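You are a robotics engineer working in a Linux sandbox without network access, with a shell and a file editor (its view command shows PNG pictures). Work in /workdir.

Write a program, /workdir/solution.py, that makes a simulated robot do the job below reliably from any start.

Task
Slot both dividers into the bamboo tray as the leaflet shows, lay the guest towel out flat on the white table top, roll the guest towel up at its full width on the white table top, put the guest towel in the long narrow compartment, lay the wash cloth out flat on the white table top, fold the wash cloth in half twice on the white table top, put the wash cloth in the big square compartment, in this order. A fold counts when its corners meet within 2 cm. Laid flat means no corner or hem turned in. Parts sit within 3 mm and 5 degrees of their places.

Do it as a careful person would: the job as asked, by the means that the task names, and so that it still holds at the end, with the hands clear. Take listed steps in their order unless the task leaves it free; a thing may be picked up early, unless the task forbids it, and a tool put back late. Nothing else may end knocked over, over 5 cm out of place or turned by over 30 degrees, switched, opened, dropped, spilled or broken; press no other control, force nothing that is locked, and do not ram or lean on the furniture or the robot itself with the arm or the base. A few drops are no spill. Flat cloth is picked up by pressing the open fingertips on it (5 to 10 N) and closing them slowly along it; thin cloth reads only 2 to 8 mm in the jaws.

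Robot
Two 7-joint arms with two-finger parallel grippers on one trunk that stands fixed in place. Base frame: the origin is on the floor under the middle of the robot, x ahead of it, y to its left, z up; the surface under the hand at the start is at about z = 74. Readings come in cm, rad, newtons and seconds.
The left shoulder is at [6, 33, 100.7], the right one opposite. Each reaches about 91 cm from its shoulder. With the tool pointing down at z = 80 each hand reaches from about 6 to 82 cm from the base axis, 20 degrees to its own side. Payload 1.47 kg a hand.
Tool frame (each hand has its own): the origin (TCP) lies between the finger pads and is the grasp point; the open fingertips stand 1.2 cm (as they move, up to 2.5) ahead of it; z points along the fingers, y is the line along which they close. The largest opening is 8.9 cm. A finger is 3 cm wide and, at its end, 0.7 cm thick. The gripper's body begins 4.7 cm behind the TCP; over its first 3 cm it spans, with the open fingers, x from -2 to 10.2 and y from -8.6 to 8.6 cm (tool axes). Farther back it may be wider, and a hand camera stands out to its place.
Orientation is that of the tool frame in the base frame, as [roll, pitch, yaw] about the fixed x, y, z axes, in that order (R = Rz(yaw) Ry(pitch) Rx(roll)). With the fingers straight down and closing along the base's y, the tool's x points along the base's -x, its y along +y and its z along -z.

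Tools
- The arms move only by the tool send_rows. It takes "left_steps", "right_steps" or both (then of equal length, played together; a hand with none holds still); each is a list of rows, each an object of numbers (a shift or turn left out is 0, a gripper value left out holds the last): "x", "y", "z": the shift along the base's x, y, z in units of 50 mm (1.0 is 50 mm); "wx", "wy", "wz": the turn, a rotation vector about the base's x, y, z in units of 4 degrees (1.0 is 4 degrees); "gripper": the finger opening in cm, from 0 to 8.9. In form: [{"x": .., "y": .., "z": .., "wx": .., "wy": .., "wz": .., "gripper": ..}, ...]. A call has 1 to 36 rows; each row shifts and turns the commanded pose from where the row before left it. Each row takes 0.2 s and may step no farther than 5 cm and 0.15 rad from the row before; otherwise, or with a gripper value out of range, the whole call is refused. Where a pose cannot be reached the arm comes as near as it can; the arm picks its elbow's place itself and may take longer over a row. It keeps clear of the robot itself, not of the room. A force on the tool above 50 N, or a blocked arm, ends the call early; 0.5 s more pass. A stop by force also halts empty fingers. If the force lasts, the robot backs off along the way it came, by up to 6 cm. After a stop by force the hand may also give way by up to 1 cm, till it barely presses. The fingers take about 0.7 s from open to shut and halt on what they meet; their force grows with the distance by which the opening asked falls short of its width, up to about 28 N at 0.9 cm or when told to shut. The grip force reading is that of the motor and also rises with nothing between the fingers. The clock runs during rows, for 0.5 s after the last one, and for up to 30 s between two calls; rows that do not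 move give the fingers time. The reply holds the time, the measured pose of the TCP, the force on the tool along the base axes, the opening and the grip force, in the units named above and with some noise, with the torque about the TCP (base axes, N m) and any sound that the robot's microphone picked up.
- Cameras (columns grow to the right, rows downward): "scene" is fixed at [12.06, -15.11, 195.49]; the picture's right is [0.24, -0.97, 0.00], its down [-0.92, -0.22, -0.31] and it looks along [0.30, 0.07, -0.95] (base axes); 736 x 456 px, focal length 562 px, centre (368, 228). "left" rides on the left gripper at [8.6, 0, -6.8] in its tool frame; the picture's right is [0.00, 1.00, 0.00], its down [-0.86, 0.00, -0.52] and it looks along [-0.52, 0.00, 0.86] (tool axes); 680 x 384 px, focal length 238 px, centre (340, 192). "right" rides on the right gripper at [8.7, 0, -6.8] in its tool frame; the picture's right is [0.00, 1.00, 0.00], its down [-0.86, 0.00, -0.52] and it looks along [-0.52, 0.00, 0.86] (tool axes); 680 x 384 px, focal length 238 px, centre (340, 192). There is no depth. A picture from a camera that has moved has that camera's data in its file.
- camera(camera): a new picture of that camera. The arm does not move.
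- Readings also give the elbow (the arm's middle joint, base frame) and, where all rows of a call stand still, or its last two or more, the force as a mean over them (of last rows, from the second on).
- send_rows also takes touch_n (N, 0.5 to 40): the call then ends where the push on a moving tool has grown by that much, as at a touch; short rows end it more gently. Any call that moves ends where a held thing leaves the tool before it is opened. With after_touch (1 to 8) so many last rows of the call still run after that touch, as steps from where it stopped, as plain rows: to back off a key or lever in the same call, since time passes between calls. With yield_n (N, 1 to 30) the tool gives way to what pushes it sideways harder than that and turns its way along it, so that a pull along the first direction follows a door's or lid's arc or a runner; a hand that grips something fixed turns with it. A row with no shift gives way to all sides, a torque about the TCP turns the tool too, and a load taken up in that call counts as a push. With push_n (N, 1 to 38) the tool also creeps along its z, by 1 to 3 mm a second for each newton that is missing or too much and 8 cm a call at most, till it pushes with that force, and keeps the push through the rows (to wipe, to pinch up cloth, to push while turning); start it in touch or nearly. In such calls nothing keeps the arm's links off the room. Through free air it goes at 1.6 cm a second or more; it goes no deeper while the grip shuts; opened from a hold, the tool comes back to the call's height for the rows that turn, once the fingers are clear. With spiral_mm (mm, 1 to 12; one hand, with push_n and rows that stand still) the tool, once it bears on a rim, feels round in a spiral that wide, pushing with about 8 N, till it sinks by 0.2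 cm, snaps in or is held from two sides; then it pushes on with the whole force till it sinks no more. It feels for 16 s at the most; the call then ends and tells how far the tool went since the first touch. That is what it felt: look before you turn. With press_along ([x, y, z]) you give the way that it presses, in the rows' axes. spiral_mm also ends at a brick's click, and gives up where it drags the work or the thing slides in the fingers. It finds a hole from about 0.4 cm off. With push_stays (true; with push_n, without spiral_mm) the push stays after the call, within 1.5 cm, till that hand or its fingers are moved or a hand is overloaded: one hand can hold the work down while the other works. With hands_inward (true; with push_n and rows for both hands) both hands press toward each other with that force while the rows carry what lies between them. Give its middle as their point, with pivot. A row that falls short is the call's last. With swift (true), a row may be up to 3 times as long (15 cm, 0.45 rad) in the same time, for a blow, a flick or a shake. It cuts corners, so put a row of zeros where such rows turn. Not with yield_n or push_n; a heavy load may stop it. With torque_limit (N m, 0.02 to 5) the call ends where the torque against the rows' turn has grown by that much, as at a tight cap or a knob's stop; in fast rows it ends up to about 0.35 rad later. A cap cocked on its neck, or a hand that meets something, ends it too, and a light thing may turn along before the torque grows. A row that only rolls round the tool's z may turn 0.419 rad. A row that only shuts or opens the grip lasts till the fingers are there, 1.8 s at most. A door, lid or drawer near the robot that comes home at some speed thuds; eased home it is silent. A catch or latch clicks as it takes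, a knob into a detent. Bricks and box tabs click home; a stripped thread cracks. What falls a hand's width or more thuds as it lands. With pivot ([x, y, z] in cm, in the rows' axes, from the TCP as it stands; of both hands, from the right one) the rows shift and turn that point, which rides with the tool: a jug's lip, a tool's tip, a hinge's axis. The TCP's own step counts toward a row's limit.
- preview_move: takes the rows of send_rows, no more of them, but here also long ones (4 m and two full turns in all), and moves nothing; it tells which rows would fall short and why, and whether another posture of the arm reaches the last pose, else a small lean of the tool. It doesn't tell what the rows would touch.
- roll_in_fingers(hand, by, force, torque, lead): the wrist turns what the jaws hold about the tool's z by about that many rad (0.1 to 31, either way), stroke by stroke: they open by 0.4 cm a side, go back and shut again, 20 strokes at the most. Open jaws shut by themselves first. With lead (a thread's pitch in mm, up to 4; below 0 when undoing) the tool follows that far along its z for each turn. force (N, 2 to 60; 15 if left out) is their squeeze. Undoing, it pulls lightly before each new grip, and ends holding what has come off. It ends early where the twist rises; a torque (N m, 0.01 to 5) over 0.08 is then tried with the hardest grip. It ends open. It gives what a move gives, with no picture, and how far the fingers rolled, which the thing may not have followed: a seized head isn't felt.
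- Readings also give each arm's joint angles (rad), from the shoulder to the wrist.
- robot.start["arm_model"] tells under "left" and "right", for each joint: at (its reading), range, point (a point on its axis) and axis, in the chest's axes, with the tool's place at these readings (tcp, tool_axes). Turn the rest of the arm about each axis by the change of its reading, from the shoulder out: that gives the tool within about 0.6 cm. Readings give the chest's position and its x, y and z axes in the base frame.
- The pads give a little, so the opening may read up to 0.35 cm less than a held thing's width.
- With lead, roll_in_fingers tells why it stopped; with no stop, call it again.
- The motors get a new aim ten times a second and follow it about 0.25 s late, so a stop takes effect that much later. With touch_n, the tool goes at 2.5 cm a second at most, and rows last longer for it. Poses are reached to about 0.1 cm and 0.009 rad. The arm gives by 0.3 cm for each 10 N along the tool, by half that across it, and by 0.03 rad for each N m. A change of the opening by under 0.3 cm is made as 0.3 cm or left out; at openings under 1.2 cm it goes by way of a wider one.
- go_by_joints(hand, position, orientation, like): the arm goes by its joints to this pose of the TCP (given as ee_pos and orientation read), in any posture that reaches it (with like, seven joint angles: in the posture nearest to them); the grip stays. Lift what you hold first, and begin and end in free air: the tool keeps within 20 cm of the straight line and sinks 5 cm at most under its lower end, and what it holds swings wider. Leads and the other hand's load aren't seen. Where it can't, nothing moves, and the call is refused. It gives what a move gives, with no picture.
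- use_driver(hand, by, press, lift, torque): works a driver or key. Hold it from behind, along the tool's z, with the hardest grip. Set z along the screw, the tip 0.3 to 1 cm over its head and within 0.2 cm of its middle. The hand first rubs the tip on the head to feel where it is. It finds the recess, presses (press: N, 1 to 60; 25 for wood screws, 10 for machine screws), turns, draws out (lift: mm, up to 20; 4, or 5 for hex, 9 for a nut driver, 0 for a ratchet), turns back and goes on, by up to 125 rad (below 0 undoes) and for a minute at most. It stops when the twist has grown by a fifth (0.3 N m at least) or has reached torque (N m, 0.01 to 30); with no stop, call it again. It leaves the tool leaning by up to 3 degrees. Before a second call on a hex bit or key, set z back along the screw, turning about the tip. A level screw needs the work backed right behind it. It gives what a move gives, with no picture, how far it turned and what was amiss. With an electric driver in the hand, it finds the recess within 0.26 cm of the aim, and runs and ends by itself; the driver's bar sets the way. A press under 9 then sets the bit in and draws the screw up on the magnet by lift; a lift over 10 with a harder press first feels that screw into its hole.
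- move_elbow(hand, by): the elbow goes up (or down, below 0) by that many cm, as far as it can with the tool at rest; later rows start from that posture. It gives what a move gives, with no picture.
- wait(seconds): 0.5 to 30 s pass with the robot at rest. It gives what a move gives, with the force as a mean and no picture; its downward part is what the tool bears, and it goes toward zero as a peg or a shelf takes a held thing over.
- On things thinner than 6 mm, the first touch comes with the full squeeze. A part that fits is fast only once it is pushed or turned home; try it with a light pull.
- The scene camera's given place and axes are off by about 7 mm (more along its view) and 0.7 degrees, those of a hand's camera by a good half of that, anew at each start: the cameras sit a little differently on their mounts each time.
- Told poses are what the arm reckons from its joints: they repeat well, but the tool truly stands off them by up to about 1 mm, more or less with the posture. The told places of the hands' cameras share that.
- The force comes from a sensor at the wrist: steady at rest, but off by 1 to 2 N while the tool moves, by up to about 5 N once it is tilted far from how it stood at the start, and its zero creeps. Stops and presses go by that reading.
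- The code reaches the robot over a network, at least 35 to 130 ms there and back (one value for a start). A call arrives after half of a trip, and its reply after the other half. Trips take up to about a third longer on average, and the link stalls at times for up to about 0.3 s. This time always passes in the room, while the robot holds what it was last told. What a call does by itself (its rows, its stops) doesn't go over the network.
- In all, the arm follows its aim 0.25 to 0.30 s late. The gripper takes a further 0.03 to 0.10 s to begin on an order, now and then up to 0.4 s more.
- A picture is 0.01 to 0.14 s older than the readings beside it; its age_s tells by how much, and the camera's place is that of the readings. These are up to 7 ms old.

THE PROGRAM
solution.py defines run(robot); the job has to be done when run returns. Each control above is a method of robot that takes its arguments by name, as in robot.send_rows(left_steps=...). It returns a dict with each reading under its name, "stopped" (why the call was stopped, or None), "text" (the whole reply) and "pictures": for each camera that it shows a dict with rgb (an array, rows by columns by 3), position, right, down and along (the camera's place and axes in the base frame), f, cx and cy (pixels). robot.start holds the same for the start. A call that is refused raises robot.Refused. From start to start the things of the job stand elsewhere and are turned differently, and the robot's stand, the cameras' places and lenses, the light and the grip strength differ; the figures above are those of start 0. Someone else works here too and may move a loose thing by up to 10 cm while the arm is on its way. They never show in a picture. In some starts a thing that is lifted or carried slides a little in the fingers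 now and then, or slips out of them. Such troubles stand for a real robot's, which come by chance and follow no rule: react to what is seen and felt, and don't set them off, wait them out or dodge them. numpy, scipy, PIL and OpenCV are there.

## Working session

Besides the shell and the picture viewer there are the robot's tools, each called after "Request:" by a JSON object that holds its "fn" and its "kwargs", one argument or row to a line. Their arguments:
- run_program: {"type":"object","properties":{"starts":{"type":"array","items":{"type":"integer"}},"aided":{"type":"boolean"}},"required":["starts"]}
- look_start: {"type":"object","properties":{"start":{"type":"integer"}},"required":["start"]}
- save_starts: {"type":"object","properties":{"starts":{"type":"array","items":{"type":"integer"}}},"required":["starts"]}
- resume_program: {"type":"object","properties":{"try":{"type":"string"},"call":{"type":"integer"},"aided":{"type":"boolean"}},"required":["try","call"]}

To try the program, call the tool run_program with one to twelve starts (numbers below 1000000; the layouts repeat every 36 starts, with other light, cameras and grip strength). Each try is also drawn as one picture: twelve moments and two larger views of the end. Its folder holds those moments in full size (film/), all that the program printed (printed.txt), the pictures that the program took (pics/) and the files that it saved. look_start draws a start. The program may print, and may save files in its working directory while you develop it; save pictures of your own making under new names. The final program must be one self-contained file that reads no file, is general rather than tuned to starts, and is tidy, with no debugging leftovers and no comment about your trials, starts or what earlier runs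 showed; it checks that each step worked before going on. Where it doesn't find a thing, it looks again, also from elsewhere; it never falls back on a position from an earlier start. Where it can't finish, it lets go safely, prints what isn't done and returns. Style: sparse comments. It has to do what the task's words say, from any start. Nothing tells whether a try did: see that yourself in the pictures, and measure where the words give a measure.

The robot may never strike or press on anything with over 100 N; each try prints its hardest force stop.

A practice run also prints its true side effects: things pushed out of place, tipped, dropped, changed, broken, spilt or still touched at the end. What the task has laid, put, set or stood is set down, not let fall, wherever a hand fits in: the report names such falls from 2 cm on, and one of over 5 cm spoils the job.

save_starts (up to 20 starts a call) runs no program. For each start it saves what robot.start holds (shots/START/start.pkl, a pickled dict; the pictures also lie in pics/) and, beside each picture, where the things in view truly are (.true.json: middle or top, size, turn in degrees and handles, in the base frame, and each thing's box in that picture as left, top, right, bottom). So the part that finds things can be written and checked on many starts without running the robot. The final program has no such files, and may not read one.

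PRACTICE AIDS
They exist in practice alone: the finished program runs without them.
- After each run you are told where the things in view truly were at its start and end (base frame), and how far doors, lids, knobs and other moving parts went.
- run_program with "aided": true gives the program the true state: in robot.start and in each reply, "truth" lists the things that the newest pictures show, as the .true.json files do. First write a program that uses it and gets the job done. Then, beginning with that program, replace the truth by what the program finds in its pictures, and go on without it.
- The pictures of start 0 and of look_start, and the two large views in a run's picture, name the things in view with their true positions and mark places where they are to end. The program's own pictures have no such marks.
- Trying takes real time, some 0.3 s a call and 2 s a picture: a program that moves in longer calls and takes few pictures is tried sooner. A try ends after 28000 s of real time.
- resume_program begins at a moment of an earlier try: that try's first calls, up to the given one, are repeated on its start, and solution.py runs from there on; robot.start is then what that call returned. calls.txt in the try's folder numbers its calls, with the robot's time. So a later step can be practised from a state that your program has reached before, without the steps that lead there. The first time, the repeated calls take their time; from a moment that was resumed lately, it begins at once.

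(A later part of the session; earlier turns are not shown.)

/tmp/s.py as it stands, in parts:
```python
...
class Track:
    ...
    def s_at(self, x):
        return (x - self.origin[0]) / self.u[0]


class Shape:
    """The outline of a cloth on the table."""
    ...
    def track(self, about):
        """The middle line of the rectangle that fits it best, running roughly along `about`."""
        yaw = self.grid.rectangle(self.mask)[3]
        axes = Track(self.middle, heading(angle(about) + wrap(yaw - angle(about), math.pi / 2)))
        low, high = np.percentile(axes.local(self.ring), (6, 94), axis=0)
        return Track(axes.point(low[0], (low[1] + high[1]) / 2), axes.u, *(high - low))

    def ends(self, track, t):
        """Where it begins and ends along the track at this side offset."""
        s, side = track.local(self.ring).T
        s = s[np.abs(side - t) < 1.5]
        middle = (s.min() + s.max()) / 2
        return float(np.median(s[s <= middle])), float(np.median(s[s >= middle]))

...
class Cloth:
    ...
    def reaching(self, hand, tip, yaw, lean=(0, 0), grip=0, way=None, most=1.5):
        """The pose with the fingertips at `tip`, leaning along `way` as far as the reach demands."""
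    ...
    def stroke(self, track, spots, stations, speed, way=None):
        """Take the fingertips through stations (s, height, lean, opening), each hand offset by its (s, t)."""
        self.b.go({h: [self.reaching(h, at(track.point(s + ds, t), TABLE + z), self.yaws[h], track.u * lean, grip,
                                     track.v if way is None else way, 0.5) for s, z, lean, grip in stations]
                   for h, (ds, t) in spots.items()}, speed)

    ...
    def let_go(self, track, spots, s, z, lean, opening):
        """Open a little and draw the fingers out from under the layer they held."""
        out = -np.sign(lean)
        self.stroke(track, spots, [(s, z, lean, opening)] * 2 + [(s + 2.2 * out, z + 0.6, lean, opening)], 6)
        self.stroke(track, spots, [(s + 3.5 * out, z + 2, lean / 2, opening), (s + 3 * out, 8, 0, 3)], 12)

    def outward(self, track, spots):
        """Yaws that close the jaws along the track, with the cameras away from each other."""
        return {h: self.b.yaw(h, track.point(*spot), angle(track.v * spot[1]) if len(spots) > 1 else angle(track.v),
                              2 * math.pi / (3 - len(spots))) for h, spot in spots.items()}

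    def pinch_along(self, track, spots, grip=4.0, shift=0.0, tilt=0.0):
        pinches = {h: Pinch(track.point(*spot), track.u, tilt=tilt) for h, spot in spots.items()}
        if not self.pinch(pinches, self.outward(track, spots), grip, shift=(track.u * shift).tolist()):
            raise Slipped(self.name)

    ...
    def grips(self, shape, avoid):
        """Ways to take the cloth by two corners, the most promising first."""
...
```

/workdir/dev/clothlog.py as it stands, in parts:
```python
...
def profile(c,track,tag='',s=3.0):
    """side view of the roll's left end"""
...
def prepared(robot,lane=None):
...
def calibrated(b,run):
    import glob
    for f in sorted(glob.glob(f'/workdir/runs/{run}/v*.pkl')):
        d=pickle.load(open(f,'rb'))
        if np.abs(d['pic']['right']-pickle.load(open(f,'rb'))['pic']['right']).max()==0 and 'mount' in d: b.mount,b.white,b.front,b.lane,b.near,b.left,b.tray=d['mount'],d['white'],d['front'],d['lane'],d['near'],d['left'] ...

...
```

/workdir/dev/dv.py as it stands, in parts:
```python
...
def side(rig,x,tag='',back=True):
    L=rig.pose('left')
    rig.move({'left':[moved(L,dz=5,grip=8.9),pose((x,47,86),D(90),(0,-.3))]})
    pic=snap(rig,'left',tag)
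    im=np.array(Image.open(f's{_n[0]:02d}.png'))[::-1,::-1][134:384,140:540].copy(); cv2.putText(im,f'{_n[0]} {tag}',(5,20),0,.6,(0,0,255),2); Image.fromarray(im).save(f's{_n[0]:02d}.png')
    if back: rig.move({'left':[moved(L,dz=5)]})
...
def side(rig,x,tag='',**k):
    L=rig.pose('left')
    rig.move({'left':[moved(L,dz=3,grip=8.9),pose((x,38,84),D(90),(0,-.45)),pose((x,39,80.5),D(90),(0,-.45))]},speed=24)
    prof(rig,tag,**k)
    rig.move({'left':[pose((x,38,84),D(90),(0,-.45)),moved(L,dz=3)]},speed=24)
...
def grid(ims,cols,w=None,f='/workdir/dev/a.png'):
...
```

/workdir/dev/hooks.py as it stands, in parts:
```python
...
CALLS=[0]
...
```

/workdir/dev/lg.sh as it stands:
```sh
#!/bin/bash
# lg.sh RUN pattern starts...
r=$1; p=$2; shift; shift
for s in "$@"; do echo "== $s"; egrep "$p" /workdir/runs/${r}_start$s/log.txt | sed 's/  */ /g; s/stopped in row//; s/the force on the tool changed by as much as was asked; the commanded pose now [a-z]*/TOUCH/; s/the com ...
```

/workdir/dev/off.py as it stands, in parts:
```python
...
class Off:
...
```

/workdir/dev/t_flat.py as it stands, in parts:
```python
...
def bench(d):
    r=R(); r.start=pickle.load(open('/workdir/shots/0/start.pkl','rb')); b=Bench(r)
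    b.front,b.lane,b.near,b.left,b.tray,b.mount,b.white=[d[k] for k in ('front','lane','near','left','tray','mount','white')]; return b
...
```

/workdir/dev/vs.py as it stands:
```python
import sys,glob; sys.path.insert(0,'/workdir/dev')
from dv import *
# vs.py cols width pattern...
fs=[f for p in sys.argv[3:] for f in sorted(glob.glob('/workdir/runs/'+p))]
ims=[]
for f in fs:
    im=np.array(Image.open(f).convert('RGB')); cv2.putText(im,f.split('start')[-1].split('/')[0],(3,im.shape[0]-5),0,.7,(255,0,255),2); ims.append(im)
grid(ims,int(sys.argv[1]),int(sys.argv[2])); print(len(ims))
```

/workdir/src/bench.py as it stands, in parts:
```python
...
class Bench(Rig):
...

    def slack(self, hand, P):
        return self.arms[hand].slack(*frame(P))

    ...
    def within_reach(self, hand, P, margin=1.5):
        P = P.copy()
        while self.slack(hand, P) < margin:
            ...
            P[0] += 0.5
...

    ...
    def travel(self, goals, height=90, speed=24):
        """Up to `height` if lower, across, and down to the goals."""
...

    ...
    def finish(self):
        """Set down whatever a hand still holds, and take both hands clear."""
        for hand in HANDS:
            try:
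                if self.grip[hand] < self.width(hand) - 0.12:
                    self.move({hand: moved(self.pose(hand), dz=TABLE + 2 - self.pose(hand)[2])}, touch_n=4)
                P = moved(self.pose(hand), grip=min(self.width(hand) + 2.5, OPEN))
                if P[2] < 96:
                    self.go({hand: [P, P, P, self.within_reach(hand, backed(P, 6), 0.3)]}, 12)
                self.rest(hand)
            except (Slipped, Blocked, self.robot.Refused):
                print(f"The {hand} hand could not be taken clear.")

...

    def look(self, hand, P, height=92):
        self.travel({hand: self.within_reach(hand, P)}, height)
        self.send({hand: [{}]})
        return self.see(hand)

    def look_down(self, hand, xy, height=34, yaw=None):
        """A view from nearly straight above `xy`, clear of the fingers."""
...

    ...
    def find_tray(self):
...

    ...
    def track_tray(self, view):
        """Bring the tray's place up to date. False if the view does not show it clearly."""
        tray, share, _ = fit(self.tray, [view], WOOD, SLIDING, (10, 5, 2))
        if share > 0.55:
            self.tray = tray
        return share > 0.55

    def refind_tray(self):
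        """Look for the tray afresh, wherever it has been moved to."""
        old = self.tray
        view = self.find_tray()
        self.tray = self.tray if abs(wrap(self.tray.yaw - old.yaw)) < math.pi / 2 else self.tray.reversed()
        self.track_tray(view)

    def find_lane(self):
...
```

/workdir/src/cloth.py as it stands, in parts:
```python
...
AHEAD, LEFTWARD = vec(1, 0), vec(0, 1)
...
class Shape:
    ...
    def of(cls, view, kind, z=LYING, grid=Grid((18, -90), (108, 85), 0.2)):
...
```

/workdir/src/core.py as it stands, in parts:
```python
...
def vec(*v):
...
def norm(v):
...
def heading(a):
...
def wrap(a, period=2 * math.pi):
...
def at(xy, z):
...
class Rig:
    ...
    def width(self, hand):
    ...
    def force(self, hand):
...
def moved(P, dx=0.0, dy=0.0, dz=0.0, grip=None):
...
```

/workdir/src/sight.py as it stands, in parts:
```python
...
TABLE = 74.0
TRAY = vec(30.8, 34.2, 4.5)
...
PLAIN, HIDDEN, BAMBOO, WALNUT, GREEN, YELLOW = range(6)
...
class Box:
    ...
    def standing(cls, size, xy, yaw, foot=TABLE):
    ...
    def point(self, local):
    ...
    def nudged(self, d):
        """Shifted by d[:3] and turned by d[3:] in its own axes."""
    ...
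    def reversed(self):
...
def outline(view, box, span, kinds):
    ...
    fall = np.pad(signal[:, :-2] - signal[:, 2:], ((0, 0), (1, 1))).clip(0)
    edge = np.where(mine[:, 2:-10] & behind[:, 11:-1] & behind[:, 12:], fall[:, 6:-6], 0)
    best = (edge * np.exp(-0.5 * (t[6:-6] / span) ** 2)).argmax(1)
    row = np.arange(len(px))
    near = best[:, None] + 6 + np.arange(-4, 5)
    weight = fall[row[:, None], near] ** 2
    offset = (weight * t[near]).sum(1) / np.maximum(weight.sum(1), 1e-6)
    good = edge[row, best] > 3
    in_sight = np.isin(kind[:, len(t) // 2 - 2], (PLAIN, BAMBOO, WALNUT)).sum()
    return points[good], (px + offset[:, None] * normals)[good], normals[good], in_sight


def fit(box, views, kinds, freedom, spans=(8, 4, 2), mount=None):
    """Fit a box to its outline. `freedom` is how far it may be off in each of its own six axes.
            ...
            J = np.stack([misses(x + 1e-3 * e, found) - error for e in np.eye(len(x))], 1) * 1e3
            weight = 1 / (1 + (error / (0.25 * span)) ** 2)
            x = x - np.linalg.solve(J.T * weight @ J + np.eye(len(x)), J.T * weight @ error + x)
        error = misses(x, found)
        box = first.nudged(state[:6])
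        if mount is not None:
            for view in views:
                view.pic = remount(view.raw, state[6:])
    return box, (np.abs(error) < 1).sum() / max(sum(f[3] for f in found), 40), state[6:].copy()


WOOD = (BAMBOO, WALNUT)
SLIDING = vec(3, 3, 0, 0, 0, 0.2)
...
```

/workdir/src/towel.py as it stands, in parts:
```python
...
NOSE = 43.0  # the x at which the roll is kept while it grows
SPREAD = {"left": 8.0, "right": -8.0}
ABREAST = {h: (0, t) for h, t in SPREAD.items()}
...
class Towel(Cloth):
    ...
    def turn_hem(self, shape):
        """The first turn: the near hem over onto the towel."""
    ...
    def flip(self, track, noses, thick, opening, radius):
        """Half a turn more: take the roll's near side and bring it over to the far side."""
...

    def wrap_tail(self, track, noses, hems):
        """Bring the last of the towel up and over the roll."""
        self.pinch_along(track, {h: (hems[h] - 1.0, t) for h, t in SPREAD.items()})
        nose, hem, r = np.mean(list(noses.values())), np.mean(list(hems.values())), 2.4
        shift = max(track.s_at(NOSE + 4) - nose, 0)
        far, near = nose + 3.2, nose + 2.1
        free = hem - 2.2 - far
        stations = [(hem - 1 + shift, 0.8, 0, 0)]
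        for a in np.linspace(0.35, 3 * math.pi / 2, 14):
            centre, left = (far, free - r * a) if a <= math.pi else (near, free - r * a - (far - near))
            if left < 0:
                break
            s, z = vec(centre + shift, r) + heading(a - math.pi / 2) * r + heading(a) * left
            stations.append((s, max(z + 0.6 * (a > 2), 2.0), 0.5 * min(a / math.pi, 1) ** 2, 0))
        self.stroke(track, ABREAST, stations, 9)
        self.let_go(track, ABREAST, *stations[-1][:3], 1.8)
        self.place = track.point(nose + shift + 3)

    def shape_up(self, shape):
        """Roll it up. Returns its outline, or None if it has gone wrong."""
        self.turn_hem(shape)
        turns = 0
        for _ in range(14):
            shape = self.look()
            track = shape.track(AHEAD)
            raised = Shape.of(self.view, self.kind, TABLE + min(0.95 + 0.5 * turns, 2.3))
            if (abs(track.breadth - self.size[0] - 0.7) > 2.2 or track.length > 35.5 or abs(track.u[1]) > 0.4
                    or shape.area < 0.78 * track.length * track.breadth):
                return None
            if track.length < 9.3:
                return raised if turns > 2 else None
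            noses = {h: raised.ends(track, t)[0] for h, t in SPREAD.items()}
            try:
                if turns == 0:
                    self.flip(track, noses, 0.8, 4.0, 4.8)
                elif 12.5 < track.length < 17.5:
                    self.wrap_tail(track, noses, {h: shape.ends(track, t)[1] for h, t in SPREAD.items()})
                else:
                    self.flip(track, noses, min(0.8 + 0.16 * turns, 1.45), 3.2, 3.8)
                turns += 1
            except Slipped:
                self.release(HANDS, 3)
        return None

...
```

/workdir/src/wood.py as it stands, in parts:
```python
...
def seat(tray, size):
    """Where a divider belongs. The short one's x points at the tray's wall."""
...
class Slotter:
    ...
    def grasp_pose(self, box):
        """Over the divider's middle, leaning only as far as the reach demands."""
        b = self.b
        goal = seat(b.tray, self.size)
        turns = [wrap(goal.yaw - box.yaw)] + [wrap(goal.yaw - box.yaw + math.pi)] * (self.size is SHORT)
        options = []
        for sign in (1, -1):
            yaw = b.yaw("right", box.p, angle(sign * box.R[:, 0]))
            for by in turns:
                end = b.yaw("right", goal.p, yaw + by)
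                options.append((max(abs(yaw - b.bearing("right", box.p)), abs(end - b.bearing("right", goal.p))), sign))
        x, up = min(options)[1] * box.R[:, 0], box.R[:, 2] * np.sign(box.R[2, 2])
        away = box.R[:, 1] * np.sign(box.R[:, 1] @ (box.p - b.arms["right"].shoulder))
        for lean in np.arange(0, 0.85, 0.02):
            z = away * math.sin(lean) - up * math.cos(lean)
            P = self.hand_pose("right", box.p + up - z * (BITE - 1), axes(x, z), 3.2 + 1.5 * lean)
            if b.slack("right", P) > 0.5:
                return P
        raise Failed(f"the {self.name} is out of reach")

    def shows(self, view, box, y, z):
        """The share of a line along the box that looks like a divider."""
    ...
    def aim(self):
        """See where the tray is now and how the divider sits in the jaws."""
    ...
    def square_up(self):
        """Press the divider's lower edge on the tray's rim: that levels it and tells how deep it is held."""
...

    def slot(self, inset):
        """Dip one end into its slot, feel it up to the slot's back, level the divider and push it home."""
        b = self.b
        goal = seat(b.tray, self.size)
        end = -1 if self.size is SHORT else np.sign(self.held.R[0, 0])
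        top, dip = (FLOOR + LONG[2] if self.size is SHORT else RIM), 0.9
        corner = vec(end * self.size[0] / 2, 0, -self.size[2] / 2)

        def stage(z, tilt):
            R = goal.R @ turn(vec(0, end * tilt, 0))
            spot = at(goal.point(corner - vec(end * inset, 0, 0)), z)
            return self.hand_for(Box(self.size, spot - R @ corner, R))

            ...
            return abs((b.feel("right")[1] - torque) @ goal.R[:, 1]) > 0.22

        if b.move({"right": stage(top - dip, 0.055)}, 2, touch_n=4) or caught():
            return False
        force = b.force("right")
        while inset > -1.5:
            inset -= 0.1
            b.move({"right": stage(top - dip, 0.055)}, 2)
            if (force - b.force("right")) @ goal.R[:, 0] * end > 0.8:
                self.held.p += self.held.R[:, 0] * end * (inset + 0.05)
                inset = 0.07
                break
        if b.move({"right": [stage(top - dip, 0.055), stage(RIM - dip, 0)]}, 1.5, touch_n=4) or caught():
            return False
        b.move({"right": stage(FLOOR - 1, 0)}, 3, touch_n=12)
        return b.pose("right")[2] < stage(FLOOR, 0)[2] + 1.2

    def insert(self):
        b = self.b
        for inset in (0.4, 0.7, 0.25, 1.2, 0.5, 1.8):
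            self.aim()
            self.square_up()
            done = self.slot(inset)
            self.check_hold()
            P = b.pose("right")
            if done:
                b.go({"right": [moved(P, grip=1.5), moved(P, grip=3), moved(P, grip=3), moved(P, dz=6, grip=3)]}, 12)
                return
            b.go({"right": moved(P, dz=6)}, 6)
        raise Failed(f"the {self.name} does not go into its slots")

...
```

View /workdir/dev/a.png

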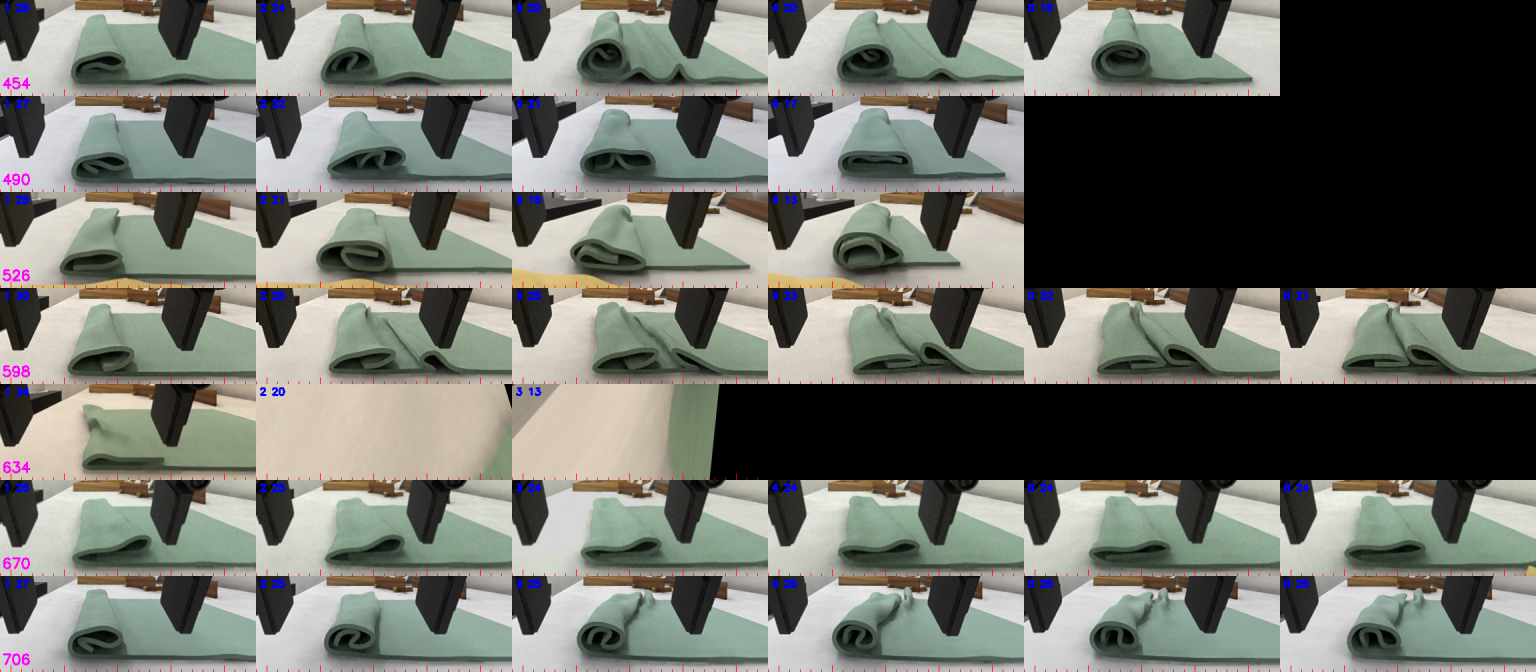

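```bash
cd /workdir; python3 - <<'E'
import re
def sub(f,a,b,n=1):
    s=open(f).read(); assert s.count(a)>=1,(f,a); open(f,'w').write(s.replace(a,b) if n==0 else s.replace(a,b,n))
# outline agreement
sub('src/sight.py','''    in_sight = np.isin(kind[:, len(t) // 2 - 2], (PLAIN, BAMBOO, WALNUT)).sum()
''','''    in_sight = (good | np.isin(kind[:, len(t) // 2 + np.array([-4, 6])], (PLAIN, BAMBOO, WALNUT)).all(1)).sum()
''')
sub('src/sight.py','''    return box, (np.abs(error) < 1).sum()''','''    close = max(1.0, 0.15 * views[0].pic["f"] / norm(box.p - views[0].pic["position"]))
    return box, (np.abs(error) < close).sum()''')
sub('src/bench.py','''        tray, share, _ = fit(self.tray, [view], WOOD, SLIDING, (10, 5, 2))
        if share > 0.55:
            self.tray = tray
        return share > 0.55

    def refind_tray(self):
        """Look for the tray afresh, wherever it has been moved to."""
        old = self.tray
        view = self.find_tray()
        self.tray = self.tray if abs(wrap(self.tray.yaw - old.yaw)) < math.pi / 2 else self.tray.reversed()
        self.track_tray(view)
''','''        tray, share, _ = fit(self.tray, [view], WOOD, SLIDING + vec(0, 0, 0.1, 0.003, 0.003, 0), (10, 5, 2))
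        if share > 0.62:
            self.tray = Box.standing(TRAY, tray.p, tray.yaw)
        return share > 0.62

    def refind_tray(self):
        """Look for the tray afresh, wherever it has been moved to."""
        old, view = self.tray, self.look_down("right", self.tray.p[:2], 48)
        self.tray = find_tray(view)
        if not self.tray:
            view = self.find_tray()
        self.tray = self.tray if abs(wrap(self.tray.yaw - old.yaw)) < math.pi / 2 else self.tray.reversed()
        self.track_tray(view)
''')
sub('src/bench.py','''    def look(self, hand, P, height=92):
        self.travel({hand: self.within_reach(hand, P)}, height)
''','''    def look(self, hand, P, height=92):
        P = moved(P, grip=self.grip[hand]) if self.grips(hand) else P
        self.travel({hand: self.within_reach(hand, P)}, height)
''')
sub('src/bench.py','''    def slack(self, hand, P):''','''    def grips(self, hand):
        return self.grip[hand] < self.width(hand) - 0.12 or 0.5 < self.grip[hand] < 2.9

    def slack(self, hand, P):''')
sub('src/bench.py','''                if self.grip[hand] < self.width(hand) - 0.12:
''','''                if self.grips(hand):
''')
sub('src/wood.py','''        goal = seat(b.tray, self.size)
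        return max(self.shows(view, goal, 0, z) for z in (1.9, 2.2, 2.5)) > 0.8 and self.shows(view, goal, 0, 4.2) < 0.2
''','''        goal = seat(b.tray, self.size)
        behind = np.sign((goal.p - view.pic["position"]) @ goal.R[:, 1])
        return max(self.shows(view, goal, 0, z) for z in (1.9, 2.2, 2.5)) > 0.8 and self.shows(view, goal, behind, 2.5) < 0.5
''')
sub('src/wood.py','''    def slot(self, inset):''','''    def slot(self, inset, aside):''')
sub('src/wood.py','''            spot = at(goal.point(corner - vec(end * inset, 0, 0)), z)
''','''            spot = at(goal.point(corner - vec(end * inset, aside, 0)), z)
''')
sub('src/wood.py','''            if (force - b.force("right")) @ goal.R[:, 0] * end > 0.8:
                self.held.p += self.held.R[:, 0] * end * (inset + 0.05)
                inset = 0.07
                break
''','''            if (force - b.force("right")) @ goal.R[:, 0] * end > 0.8:
                inset += 0.12
                break
''')
sub('src/wood.py','''        for inset in (0.4, 0.7, 0.25, 1.2, 0.5, 1.8):
            self.aim()
            self.square_up()
            done = self.slot(inset)
''','''        for inset, aside in ((0.4, 0), (0.2, 0), (0.7, 0), (0.4, 0.1), (0.4, -0.1), (1.2, 0), (-0.3, 0), (1.8, 0), (2.5, 0)):
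            self.aim()
            self.square_up()
            done = self.slot(inset, aside)
''')
E
cat > /tmp/t5.py <<'E'
import sys; sys.path.insert(0,'/workdir/dev')
from off import *
F=SLIDING+vec(0,0,.1,.003,.003,0)
rng=np.random.default_rng(0)
for s in (1,5,9,11,15,26,28,33):
    o=Off(f'053_start{s}'); out=[]
    for k in o.ks[9:16]:
        v=o.view(k); t,share,_=fit(o.tray,[v],WOOD,F,(10,5,2))
        worst=0
        if share>.5:
          for d in ((3,0),(-3,0),(0,3),(0,-3),(6,0),(0,6),(-6,0),(0,-6)):
            t2,sh,_=fit(o.tray.nudged(vec(*d,0,0,0,0)),[v],WOOD,F,(10,5,2))
            if norm(t2.p-t.p)>.5: worst=max(worst,sh)
        out.append(f'{k}:{share:.2f}/{worst:.2f}')
    print(s,*out)
E
python3 /tmp/t5.py
```

```text
1 53:1.00/0.73 81:1.00/0.60 84:1.00/0.51 88:1.00/0.47 91:0.95/0.45 95:1.00/0.38 108:0.96/0.71
5 53:1.00/0.92 81:1.00/0.53 87:1.00/0.52 90:0.93/0.46 94:0.99/0.44 98:0.75/0.52 111:0.97/0.72
9 53:1.00/0.75 88:0.95/0.59 94:1.00/0.48 97:0.99/0.52 101:0.99/0.49 105:0.81/0.68 118:0.95/0.71
11 53:1.00/0.74 75:1.00/0.74 101:1.00/0.73 125:1.00/0.72 157:1.00/0.73 198:1.00/0.57 202:1.00/0.48
15 52:1.00/0.75 86:0.99/0.53 89:1.00/0.52 93:0.92/0.67 96:0.82/0.38 100:0.95/0.44 118:1.00/0.53
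26 52:0.99/0.75 85:1.00/0.59 88:1.00/0.51 92:1.00/0.44 95:1.00/0.49 99:0.79/0.61 112:0.96/0.72
28 56:1.00/0.73 99:0.99/0.59 105:1.00/0.48 108:1.00/0.48 112:0.94/0.50 115:1.00/0.77 129:0.97/0.70
33 52:1.00/0.66 80:0.99/0.61 86:1.00/0.55 90:0.87/0.55 93:0.92/0.60 97:0.94/0.51 111:1.00/0.55
```

```bash
cd /workdir; cat > dev/ed.py <<'E'
def sub(f,a,b,n=1):
    f='/workdir/'+f; s=open(f).read(); assert s.count(a)>=1,(f,a); open(f,'w').write(s.replace(a,b) if n==0 else s.replace(a,b,n))
def between(f,a,b,new):
    f='/workdir/'+f; s=open(f).read(); i=s.index(a); j=s.index(b,i) if b else len(s); open(f,'w').write(s[:i]+new+s[j:])
E
python3 - <<'E'
import sys; sys.path.insert(0,'/workdir/dev')
from ed import *
sub('src/bench.py','share > 0.62','share > 0.84',0)
sub('src/bench.py','''    def grips(self, hand):
        return self.grip[hand] < self.width(hand) - 0.12 or 0.5 < self.grip[hand] < 2.9
''','''    def laden(self, hand):
        return self.width(hand) > 0.12 and self.grip[hand] < max(2.9, self.width(hand) - 0.12)
''')
sub('src/bench.py','self.grips(hand)','self.laden(hand)',0)
between('src/towel.py','    def wrap_tail','    def shape_up','''    def wrap_tail(self, shape, track, width, height):
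        """Bring the tail from the far side over the roll."""
        hems = {h: shape.ends(track, t)[1] for h, t in SPREAD.items()}
        self.pinch_along(track, {h: (hems[h] - 1.0, t) for h, t in SPREAD.items()})
        hem, r = np.mean(list(hems.values())), height / 2 + 0.3
        far, near = width - r, r
        free, arc = hem - 2.2 - far, []
        for a in np.linspace(0.35, 3 * math.pi / 2, 18):
            centre, left = (far, free - r * a) if a <= math.pi else (near, free - r * a - (far - near))
            s, z = vec(centre, r) + heading(a - math.pi / 2) * r + heading(a) * max(left, 0) * vec(1, 0.8)
            arc.append(vec(s, max(z + 0.6, 2.0), 0.4 * min(a / math.pi, 1) ** 2, 0))
            if a > math.pi and (left < 0 or z < 1.6):
                break
        arc[-1][0] -= 0.8
        shift = np.clip(track.s_at(NOSE - 2) - arc[-1][0], 0, 7)
        stations = [(hem - 1 + shift, 0.8, 0, 0)] + [p + vec(shift, 0, 0, 0) for p in arc]
        self.stroke(track, ABREAST, stations, 9)
        self.let_go(track, ABREAST, *stations[-1][:3], 1.8)
        self.place = track.point(stations[-1][0] / 2 + (shift + width) / 2)

    def tuck_tail(self, shape, track, width, grip):
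        """Lift the roll off the tail's near side and set it down on the tail, which then trails to the far side."""
        raised = Shape.of(self.view, self.kind, TABLE + 1.8)
        spots = {h: (raised.ends(track, t)[1] - width / 2, t) for h, t in SPREAD.items()}
        middle = np.mean([s for s, _ in spots.values()])
        tail, opening = middle - width / 2 + 2, min(width + 2, OPEN)
        self.yaws = self.outward(track, spots)
        self.b.travel({h: self.reaching(h, at(track.point(*spot), TABLE + 8), self.yaws[h], grip=opening)
                       for h, spot in spots.items()}, 88)
        self.stroke(track, spots, [(0, 0.8, 0, g) for g in (*np.linspace(opening, grip, 6), grip, grip)], 12)
        end = track.s_at(NOSE + 1)
        stations = [(middle, 3, 0, grip), (end + tail + 2, tail + 2, 0, grip), (end + 1, 2.2, -0.3, grip), (end, 1.4, -0.4, grip)]
        self.stroke(track, ABREAST, stations, 10)
        self.stroke(track, ABREAST, [(end, 1.4, -0.4, grip + 1.5), (end, 1.6, -0.3, width), (end, 1.6, -0.3, width),
                                     (end + 1, 8, 0, width)], 8)
        self.place = track.point(end + tail / 2 - 2)

''')
E
cat > solution.py <<'E'
import sys; sys.path[:0]=['/workdir/dev']
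from clothlog import *
from towel import *
def run(robot):
    b=prepared(robot,4.6); calibrated(b,'033_start0'); c=Towel(b); c.place=vec(58,18)
    def lk(tag,s=3.0):
        sh=c.look(); t=sh.track(AHEAD); profile(c,t,f'{tag} {t.length:.1f} c{CALLS[0]}',s if s>0 else t.length+s); return sh,t
    sh=c.look(); c.turn_hem(sh); sh,t=lk('hem')
    raised=Shape.of(c.view,c.kind,TABLE+.95)
    c.flip(t,{h: raised.ends(t,k)[0] for h,k in SPREAD.items()},.8,4.0,4.8); sh,t=lk('flip')
    c.wrap_tail(sh,t,5.5,2.4); sh,t=lk('A',-4)
    c.tuck_tail(sh,t,6.0,1.8); sh,t=lk('B')
    c.wrap_tail(sh,t,6,3.6); sh,t=lk('A',-4)
    if t.length>8.5: c.tuck_tail(sh,t,6.5,2.6); sh,t=lk('B')
E
```

```text
(no output)
```

Request:
{"fn": "resume_program", "kwargs": {
  "try": "033_start0",
  "call": 218,
  "aided": true
}}

```text
start 0: the program ran to its end; ended at 645 s after 105 calls; force stops 0; side effects: none; picture: runs/054_start0/film.png
truly, at the start (base frame, cm): bamboo tray middle [51.0, -46.8, 76.2], turned 173.0 degrees; long divider middle [62.0, -7.1, 76.9], turned -108.0 degrees; short divider middle [57.7, -5.6, 76.9], turned -108.0 degrees; guest towel middle [42.9, 31.3, 76.1], its own corners [[31.7, 27.8, 74.5], [45.3, 20.8, 76.9], [54.7, 21.0, 74.8], [34.2, 34.5, 78.6]], 29% lying open; white table top top [64.0, -5.0, 74.0], turned -90.0 degrees; long narrow compartment top [61.0, -47.9, 74.6], turned 173.0 degrees; wash cloth middle [69.7, 21.9, 76.0], its own corners [[74.3, 9.0, 74.3], [72.3, 23.0, 74.3], [72.8, 32.5, 74.3], [59.4, 19.0, 74.8]], 32% lying open; big square compartment top [46.8, -39.7, 74.6], turned 173.0 degrees; divider rack middle [59.8, -7.1, 74.9], turned -108.0 degrees; leaflet middle [84.8, -44.9, 87.3], turned -91.0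 degrees
truly, at the end (base frame, cm): bamboo tray middle [51.1, -46.6, 76.2], turned 174.0 degrees; long divider middle [55.8, -47.1, 77.1], turned -96.0 degrees; short divider middle [45.8, -49.8, 77.1], turned 173.0 degrees; guest towel middle [43.7, 19.0, 75.8], its own corners [[36.0, 31.8, 74.3], [39.1, 4.9, 74.3], [45.6, 5.6, 76.8], [41.9, 32.2, 76.4]], 26% lying open; white table top top [64.0, -5.0, 74.0], turned -90.0 degrees; long narrow compartment top [61.1, -47.7, 74.6], turned 174.0 degrees; wash cloth middle [73.7, 51.7, 75.8], its own corners [[86.5, 52.0, 74.7], [73.9, 54.1, 74.3], [63.2, 56.8, 74.3], [77.6, 42.8, 75.0]], 30% lying open; big square compartment top [46.9, -39.5, 74.6], turned 174.0 degrees
```

```bash
cd /workdir; W=170 dev/lg.sh 054 'look|flip|wrap|LOST|STOP|pinch' 0; python3 - <<'E'
import sys,glob; sys.path.insert(0,'/workdir/dev')
from dv import *
r='/workdir/runs/054_start0/'
ps=[np.array(Image.open(f)) for f in sorted(glob.glob(r+'p*.png'))]; vs=[np.array(Image.open(f))[60:240] for f in sorted(glob.glob(r+'v*.png'))][1:]
grid([np.vstack([p,cv2.resize(v,(384,230))]) for p,v in zip(ps,vs)],3)
E
```

```text
== 0
[4 373s] look 1 g a1.00 0.99 o[35.8 18.1] 0d 39.4x27.5 gap0.8 75.3
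[8 393s] pinch [('l', 0.44, 0.0), ('r', 0.76, 0.0)]
[18 411s] look 2 g a0.80 0.81 o[42.1 17.9] 1d 31.4x27.5 gap0.7 75.9
[28 446s] flip [0.56, 0.72]
[32 454s] look 3 g a0.68 0.69 o[42.6 18.3] 1d 26.9x27.8 gap0.9 76.8
[41 480s] pinch [('l', 0.48, 0.0), ('r', 0.4, 0.42)]
[42 481s] STOP {} out of reach (([71.6 , 26.83, 76.89]), ([-1.4, -0.5, 4.])) (([70.44, 9.99, 77.31]), ([-2. , 1.1, 7.2]))
[43 483s] STOP {} out of reach (([71.86, 26.84, 78.04]), ([-0.3, -1.3, -0.3])) (([70.61, 9.85, 77.33]), ([-0.8, 1.7, 2.8]))
[46 494s] wrap_tail [0.48, 0.4]
[52 508s] look 4 g a0.53 0.53 o[34.3 18.8] 1d 20.6x28.5 gap1.4 77.2
[65 545s] look 5 g a0.45 0.45 o[38.4 18.9] 2d 17.4x28.4 gap1.2 77.9
[74 574s] pinch [('l', 0.44, 0.01), ('r', 0.72, 0.0)]
[77 584s] wrap_tail [0.44, 0.72]
[85 599s] look 6 g a0.27 0.27 o[37.8 18.7] 4d 10.3x29.1 gap1.4 78.2
[100 635s] look 7 g a0.26 0.26 o[37.5 18.5] 5d 10.0x29.1 gap1.5 78.4
```

View /workdir/dev/a.png

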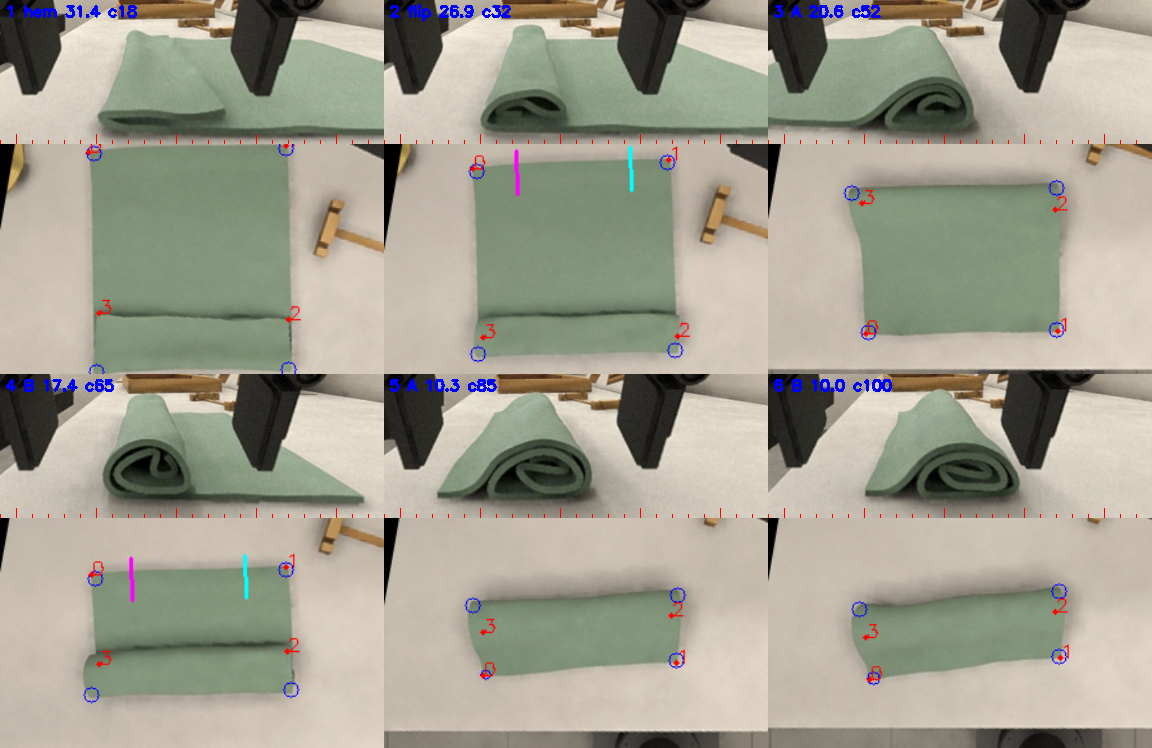

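```bash
cd /workdir; W=150 dev/lg.sh 053 '.' 28 | tail -24; python3 dev/vs.py 8 190 '053_start28/v3[1-8]g.png' '053_start15/v1[1-8]g.png' '053_start33/v1[1-8]g.png'
```

```text
[552 1563s] pull_taut -> 24.48 ('(50.27)', [0.52, 1.07])
[554 1572s] lay ('(24.48, False)', [0.52, 1.07])
[559 1583s] look 34 g a0.90 0.9 o[40.4 2.9] -2d 35.7x27.9 gap0.6 76.1
[563 1605s] pinch [('3@0.2', 0.61, 0.02), ('2@0.4', 0.61, 0.01)]
[568 1619s] set_down 
[572 1626s] look 35 g a0.91 0.91 o[38.7 3.] -2d 36.1x27.8 gap1.3 75.9
[576 1644s] pinch [('0@2.8', 0.75, 0.0), ('1@1.4', 1.16, 0.01)]
[581 1661s] set_down 
[587 1673s] look 36 g a0.91 0.91 o[40.7 2.9] -1d 35.7x27.8 gap0.6 75.8
[591 1690s] pinch [('3@0.1', 0.49, 0.01), ('2@0.3', 0.67, 0.01)]
[596 1704s] set_down 
[600 1711s] look 37 g a0.93 0.92 o[39. 3.] -1d 36.3x27.8 gap0.7 75.9
[604 1729s] pinch [('0@2.3', 0.99, 0.01), ('1@1.8', 1.16, 0.0)]
[607 1737s] pull_taut -> 25.04 ('(50.27)', [1.07, 1.13])
[609 1747s] lay ('(25.04, False)', [1.07, 1.13])
[614 1758s] look 38 g a0.92 0.92 o[39.4 1.] 1d 36.4x27.8 gap0.6 76.1
[618 1779s] pinch [('3@0.2', 0.67, 0.02), ('2@0.4', 0.67, 0.01)]
[623 1792s] set_down 
[629 1804s] look 39 g a0.94 0.93 o[37.2 1.3] 0d 36.8x27.7 gap0.7 75.9
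[633 1826s] pinch [('3@0.1', 0.64, 0.01), ('2@0.3', 0.64, 0.01)]
[636 1833s] pull_taut -> 25.33 ('(50.27)', [0.2, 0.35])
[638 1841s] lay ('(25.33, False)', [0.2, 0.35])
[643 1860s] finish 
[643 1860s] END
24
```

View /workdir/dev/a.png

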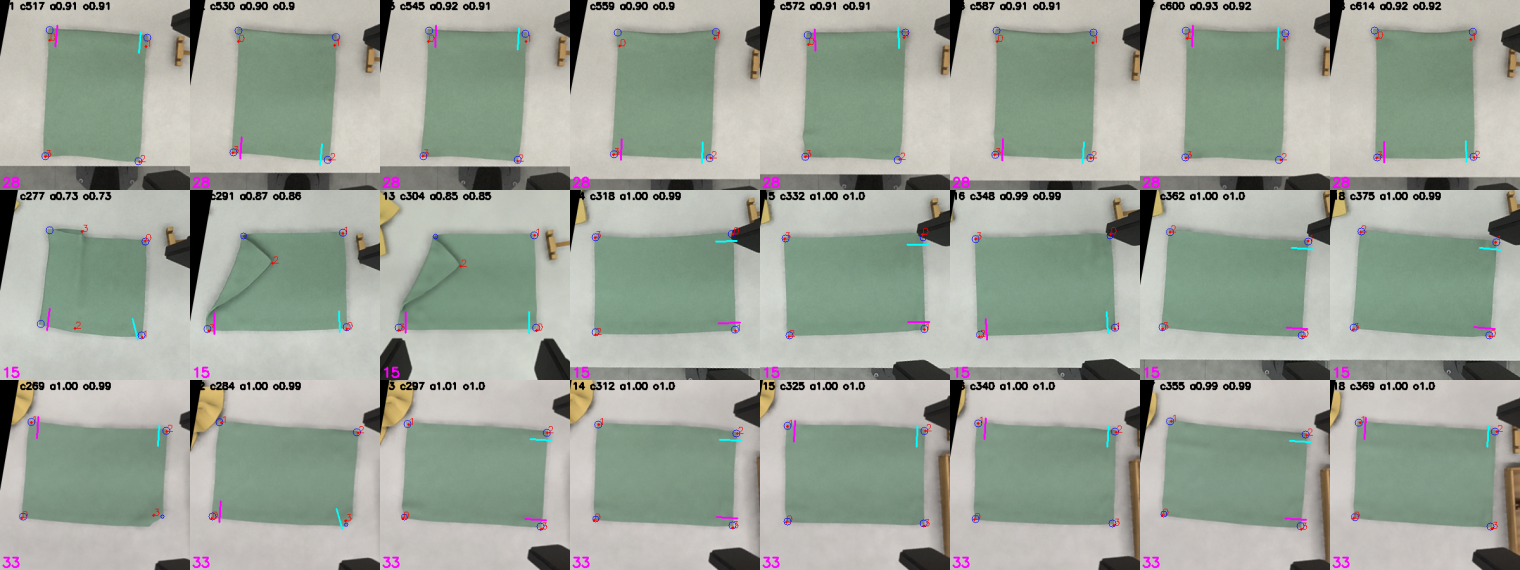

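```bash
cd /workdir; W=260 dev/lg.sh 053 '.' 11 | tail -12; cat runs/053_start11/printed.txt; for s in 1 9; do W=120 dev/lg.sh 053 'look|STOP|LOST|park|retrieve' $s | tail -22; cat runs/053_start$s/printed.txt; done
```

```text
[469 1040s] LOST guest towel ('left', 'right') [0.0, 0.0]
[470 1042s] STOP {} out of reach (([40.88, 20.14, 81.83]), ([-0.5, -0.3, -0.4])) (([37.9 , 4.37, 83.49]), ([0.2, 0.4, -1.7]))
[476 1054s] look 22 g a0.29 0.28 o[41.6 12.] -7d 10.6x29.9 gap1.8 78.0
[478 1076s] LOST guest towel ('left', 'right') [0.0, 0.0]
[479 1078s] STOP {} out of reach (([40.85, 20.19, 81.41]), ([-0.6, -0.4, -0.4])) (([37.91, 4.37, 83.63]), ([0.8, 0.5, -1.6]))
[485 1092s] look 23 g a0.29 0.28 o[41.5 12.] -7d 10.6x29.9 gap1.8 78.0
[487 1117s] LOST guest towel ('left', 'right') [0.0, 0.0]
[488 1120s] STOP {}  5 (left hand): the arm was blocked (arm near the robot's body); the commanded pose is now the m (([42.44, 20.16, 78.64]), ([-0.6, 0.5, -0.7])) (([40.13, 4.14, 78.47]), ([0.3, 1.2, -2.1]))
[489 1122s] STOP {}  4 (left hand): the arm was blocked (arm near the robot's body); the commanded pose is now the m (([42.44, 20.22, 78.75]), ([-0.7, 0.2, -0.4]))
[490 1124s] STOP {}  4 (left hand): the arm was blocked (arm near the robot's body); the commanded pose is now the m (([42.46, 20.29, 78.92]), ([0., 0., 0.]))
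[492 1130s] finish 
[492 1130s] END
Stopped: stopped in row 4 (left hand): the arm was blocked (arm near the robot's body); the commanded pose is now the measured one. Not done: laying out, rolling and stowing the guest towel; laying out, folding and stowing the wash cloth
The left hand could not be taken clear.
== 1
[128 187s] look 1 w a0.33 0.33 o[74.7 14.5] -5d 16.6x21.1 gap7.8 79.5
[137 210s] look 2 w a0.41 0.42 o[72.8 44.9] -13d 17.2x23.9 gap4.7 78.7
[146 233s] look 3 w a0.41 0.43 o[70.9 33.6] 40d 23.7x17.4 gap6.9 79.0
[146 233s] park 
[153 244s] look 4 g a0.29 0.28 o[43.5 20.5] -29d 23.5x17.2 gap7.2 80.1
[166 285s] look 5 g a0.31 0.31 o[43.3 22.5] -37d 24.2x18.3 gap7.1 78.8
[181 327s] look 6 g a0.33 0.33 o[43.2 23.7] -40d 25.1x18.9 gap7.4 78.5
[196 373s] look 7 g a0.37 0.37 o[42.3 18.9] -3d 22.6x23.7 gap8.5 78.7
[209 412s] look 8 g a0.43 0.43 o[40.8 24.8] -41d 24.5x24.9 gap7.3 78.5
[224 456s] look 9 g a0.49 0.49 o[39.7 26.6] -44d 25.1x26.5 gap7.3 78.9
[239 499s] look 10 g a0.50 0.5 o[38.6 10.7] 40d 26.2x25.3 gap7.4 78.8
[254 544s] look 11 g a0.51 0.52 o[37.9 12.8] 37d 26.4x26.1 gap7.9 78.7
[269 588s] look 12 g a0.50 0.51 o[38.8 12.6] 39d 26.5x26.0 gap7.3 78.2
[284 632s] look 13 g a0.51 0.52 o[37.8 15.] 33d 26.1x26.3 gap7.5 78.0
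[299 678s] look 14 g a0.52 0.53 o[37.3 17.] 30d 26.7x26.7 gap7.8 77.8
[314 722s] look 15 g a0.52 0.53 o[37.3 18.5] 27d 26.0x26.7 gap7.3 77.6
[328 767s] look 16 g a0.85 0.84 o[43.7 27.3] -15d 36.7x27.6 gap5.2 77.2
[343 808s] look 17 g a0.86 0.86 o[41.6 25.8] -13d 36.5x27.7 gap5.6 77.2
[358 853s] look 18 g a0.87 0.86 o[39.3 25.2] -11d 36.8x27.7 gap5.9 77.2
[372 894s] look 19 g a0.90 0.89 o[46.6 11.6] 5d 35.7x27.9 gap1.8 77.4
Stopped: the guest towel does not lie flat. Not done: laying out, rolling and stowing the guest towel; laying out, folding and stowing the wash cloth
== 9
[134 197s] look 1 w a0.29 0.28 o[72.6 15.6] 30d 14.5x20.5 gap7.8 79.8
[143 219s] look 2 w a0.34 0.35 o[70.5 42.1] -11d 20.4x18.0 gap5.8 79.5
[143 219s] park 
[150 227s] look 3 g a0.28 0.28 o[44.2 30.6] -39d 23.2x17.5 gap9.0 80.0
[163 266s] look 4 g a0.30 0.3 o[44.2 32.] -44d 23.8x18.3 gap8.7 79.4
[176 303s] look 5 g a0.32 0.32 o[44.4 32.7] -45d 24.3x19.2 gap8.3 78.7
[191 341s] look 6 g a0.37 0.38 o[43.3 33.5] -42d 23.7x23.0 gap6.7 78.7
[207 392s] look 7 g a0.43 0.43 o[53.8 29.9] -39d 27.1x26.7 gap16.3 77.7
[220 431s] look 8 g a0.44 0.44 o[53.3 29.] -38d 26.9x26.8 gap15.9 77.5
[233 471s] look 9 g a0.45 0.46 o[52.7 30.2] -40d 26.2x28.0 gap16.1 77.3
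[246 513s] look 10 g a0.45 0.47 o[51.7 29.3] -40d 26.6x27.4 gap15.8 77.3
[259 549s] look 11 g a0.46 0.47 o[50.8 28.2] -40d 26.6x27.6 gap15.8 77.3
[272 588s] look 12 g a0.46 0.46 o[50.3 29.1] -41d 26.1x28.1 gap15.8 77.3
[285 622s] look 13 g a0.46 0.47 o[48.9 27.6] -41d 26.4x27.9 gap15.4 77.3
[298 657s] look 14 g a0.47 0.48 o[47.7 26.5] -41d 26.6x27.9 gap15.3 77.3
[313 695s] look 15 g a0.48 0.48 o[46.7 27.8] -38d 26.4x29.0 gap15.9 77.2
[326 730s] look 16 g a0.48 0.49 o[45.7 26.5] -39d 26.5x28.5 gap15.5 77.1
[339 765s] look 17 g a0.49 0.49 o[44.5 25.] -38d 26.6x28.5 gap15.4 77.1
[357 813s] look 18 g a0.75 0.76 o[56.4 4.7] 5d 28.5x29.8 gap1.9 76.0
Stopped: the guest towel does not lie flat. Not done: laying out, rolling and stowing the guest towel; laying out, folding and stowing the wash cloth
```

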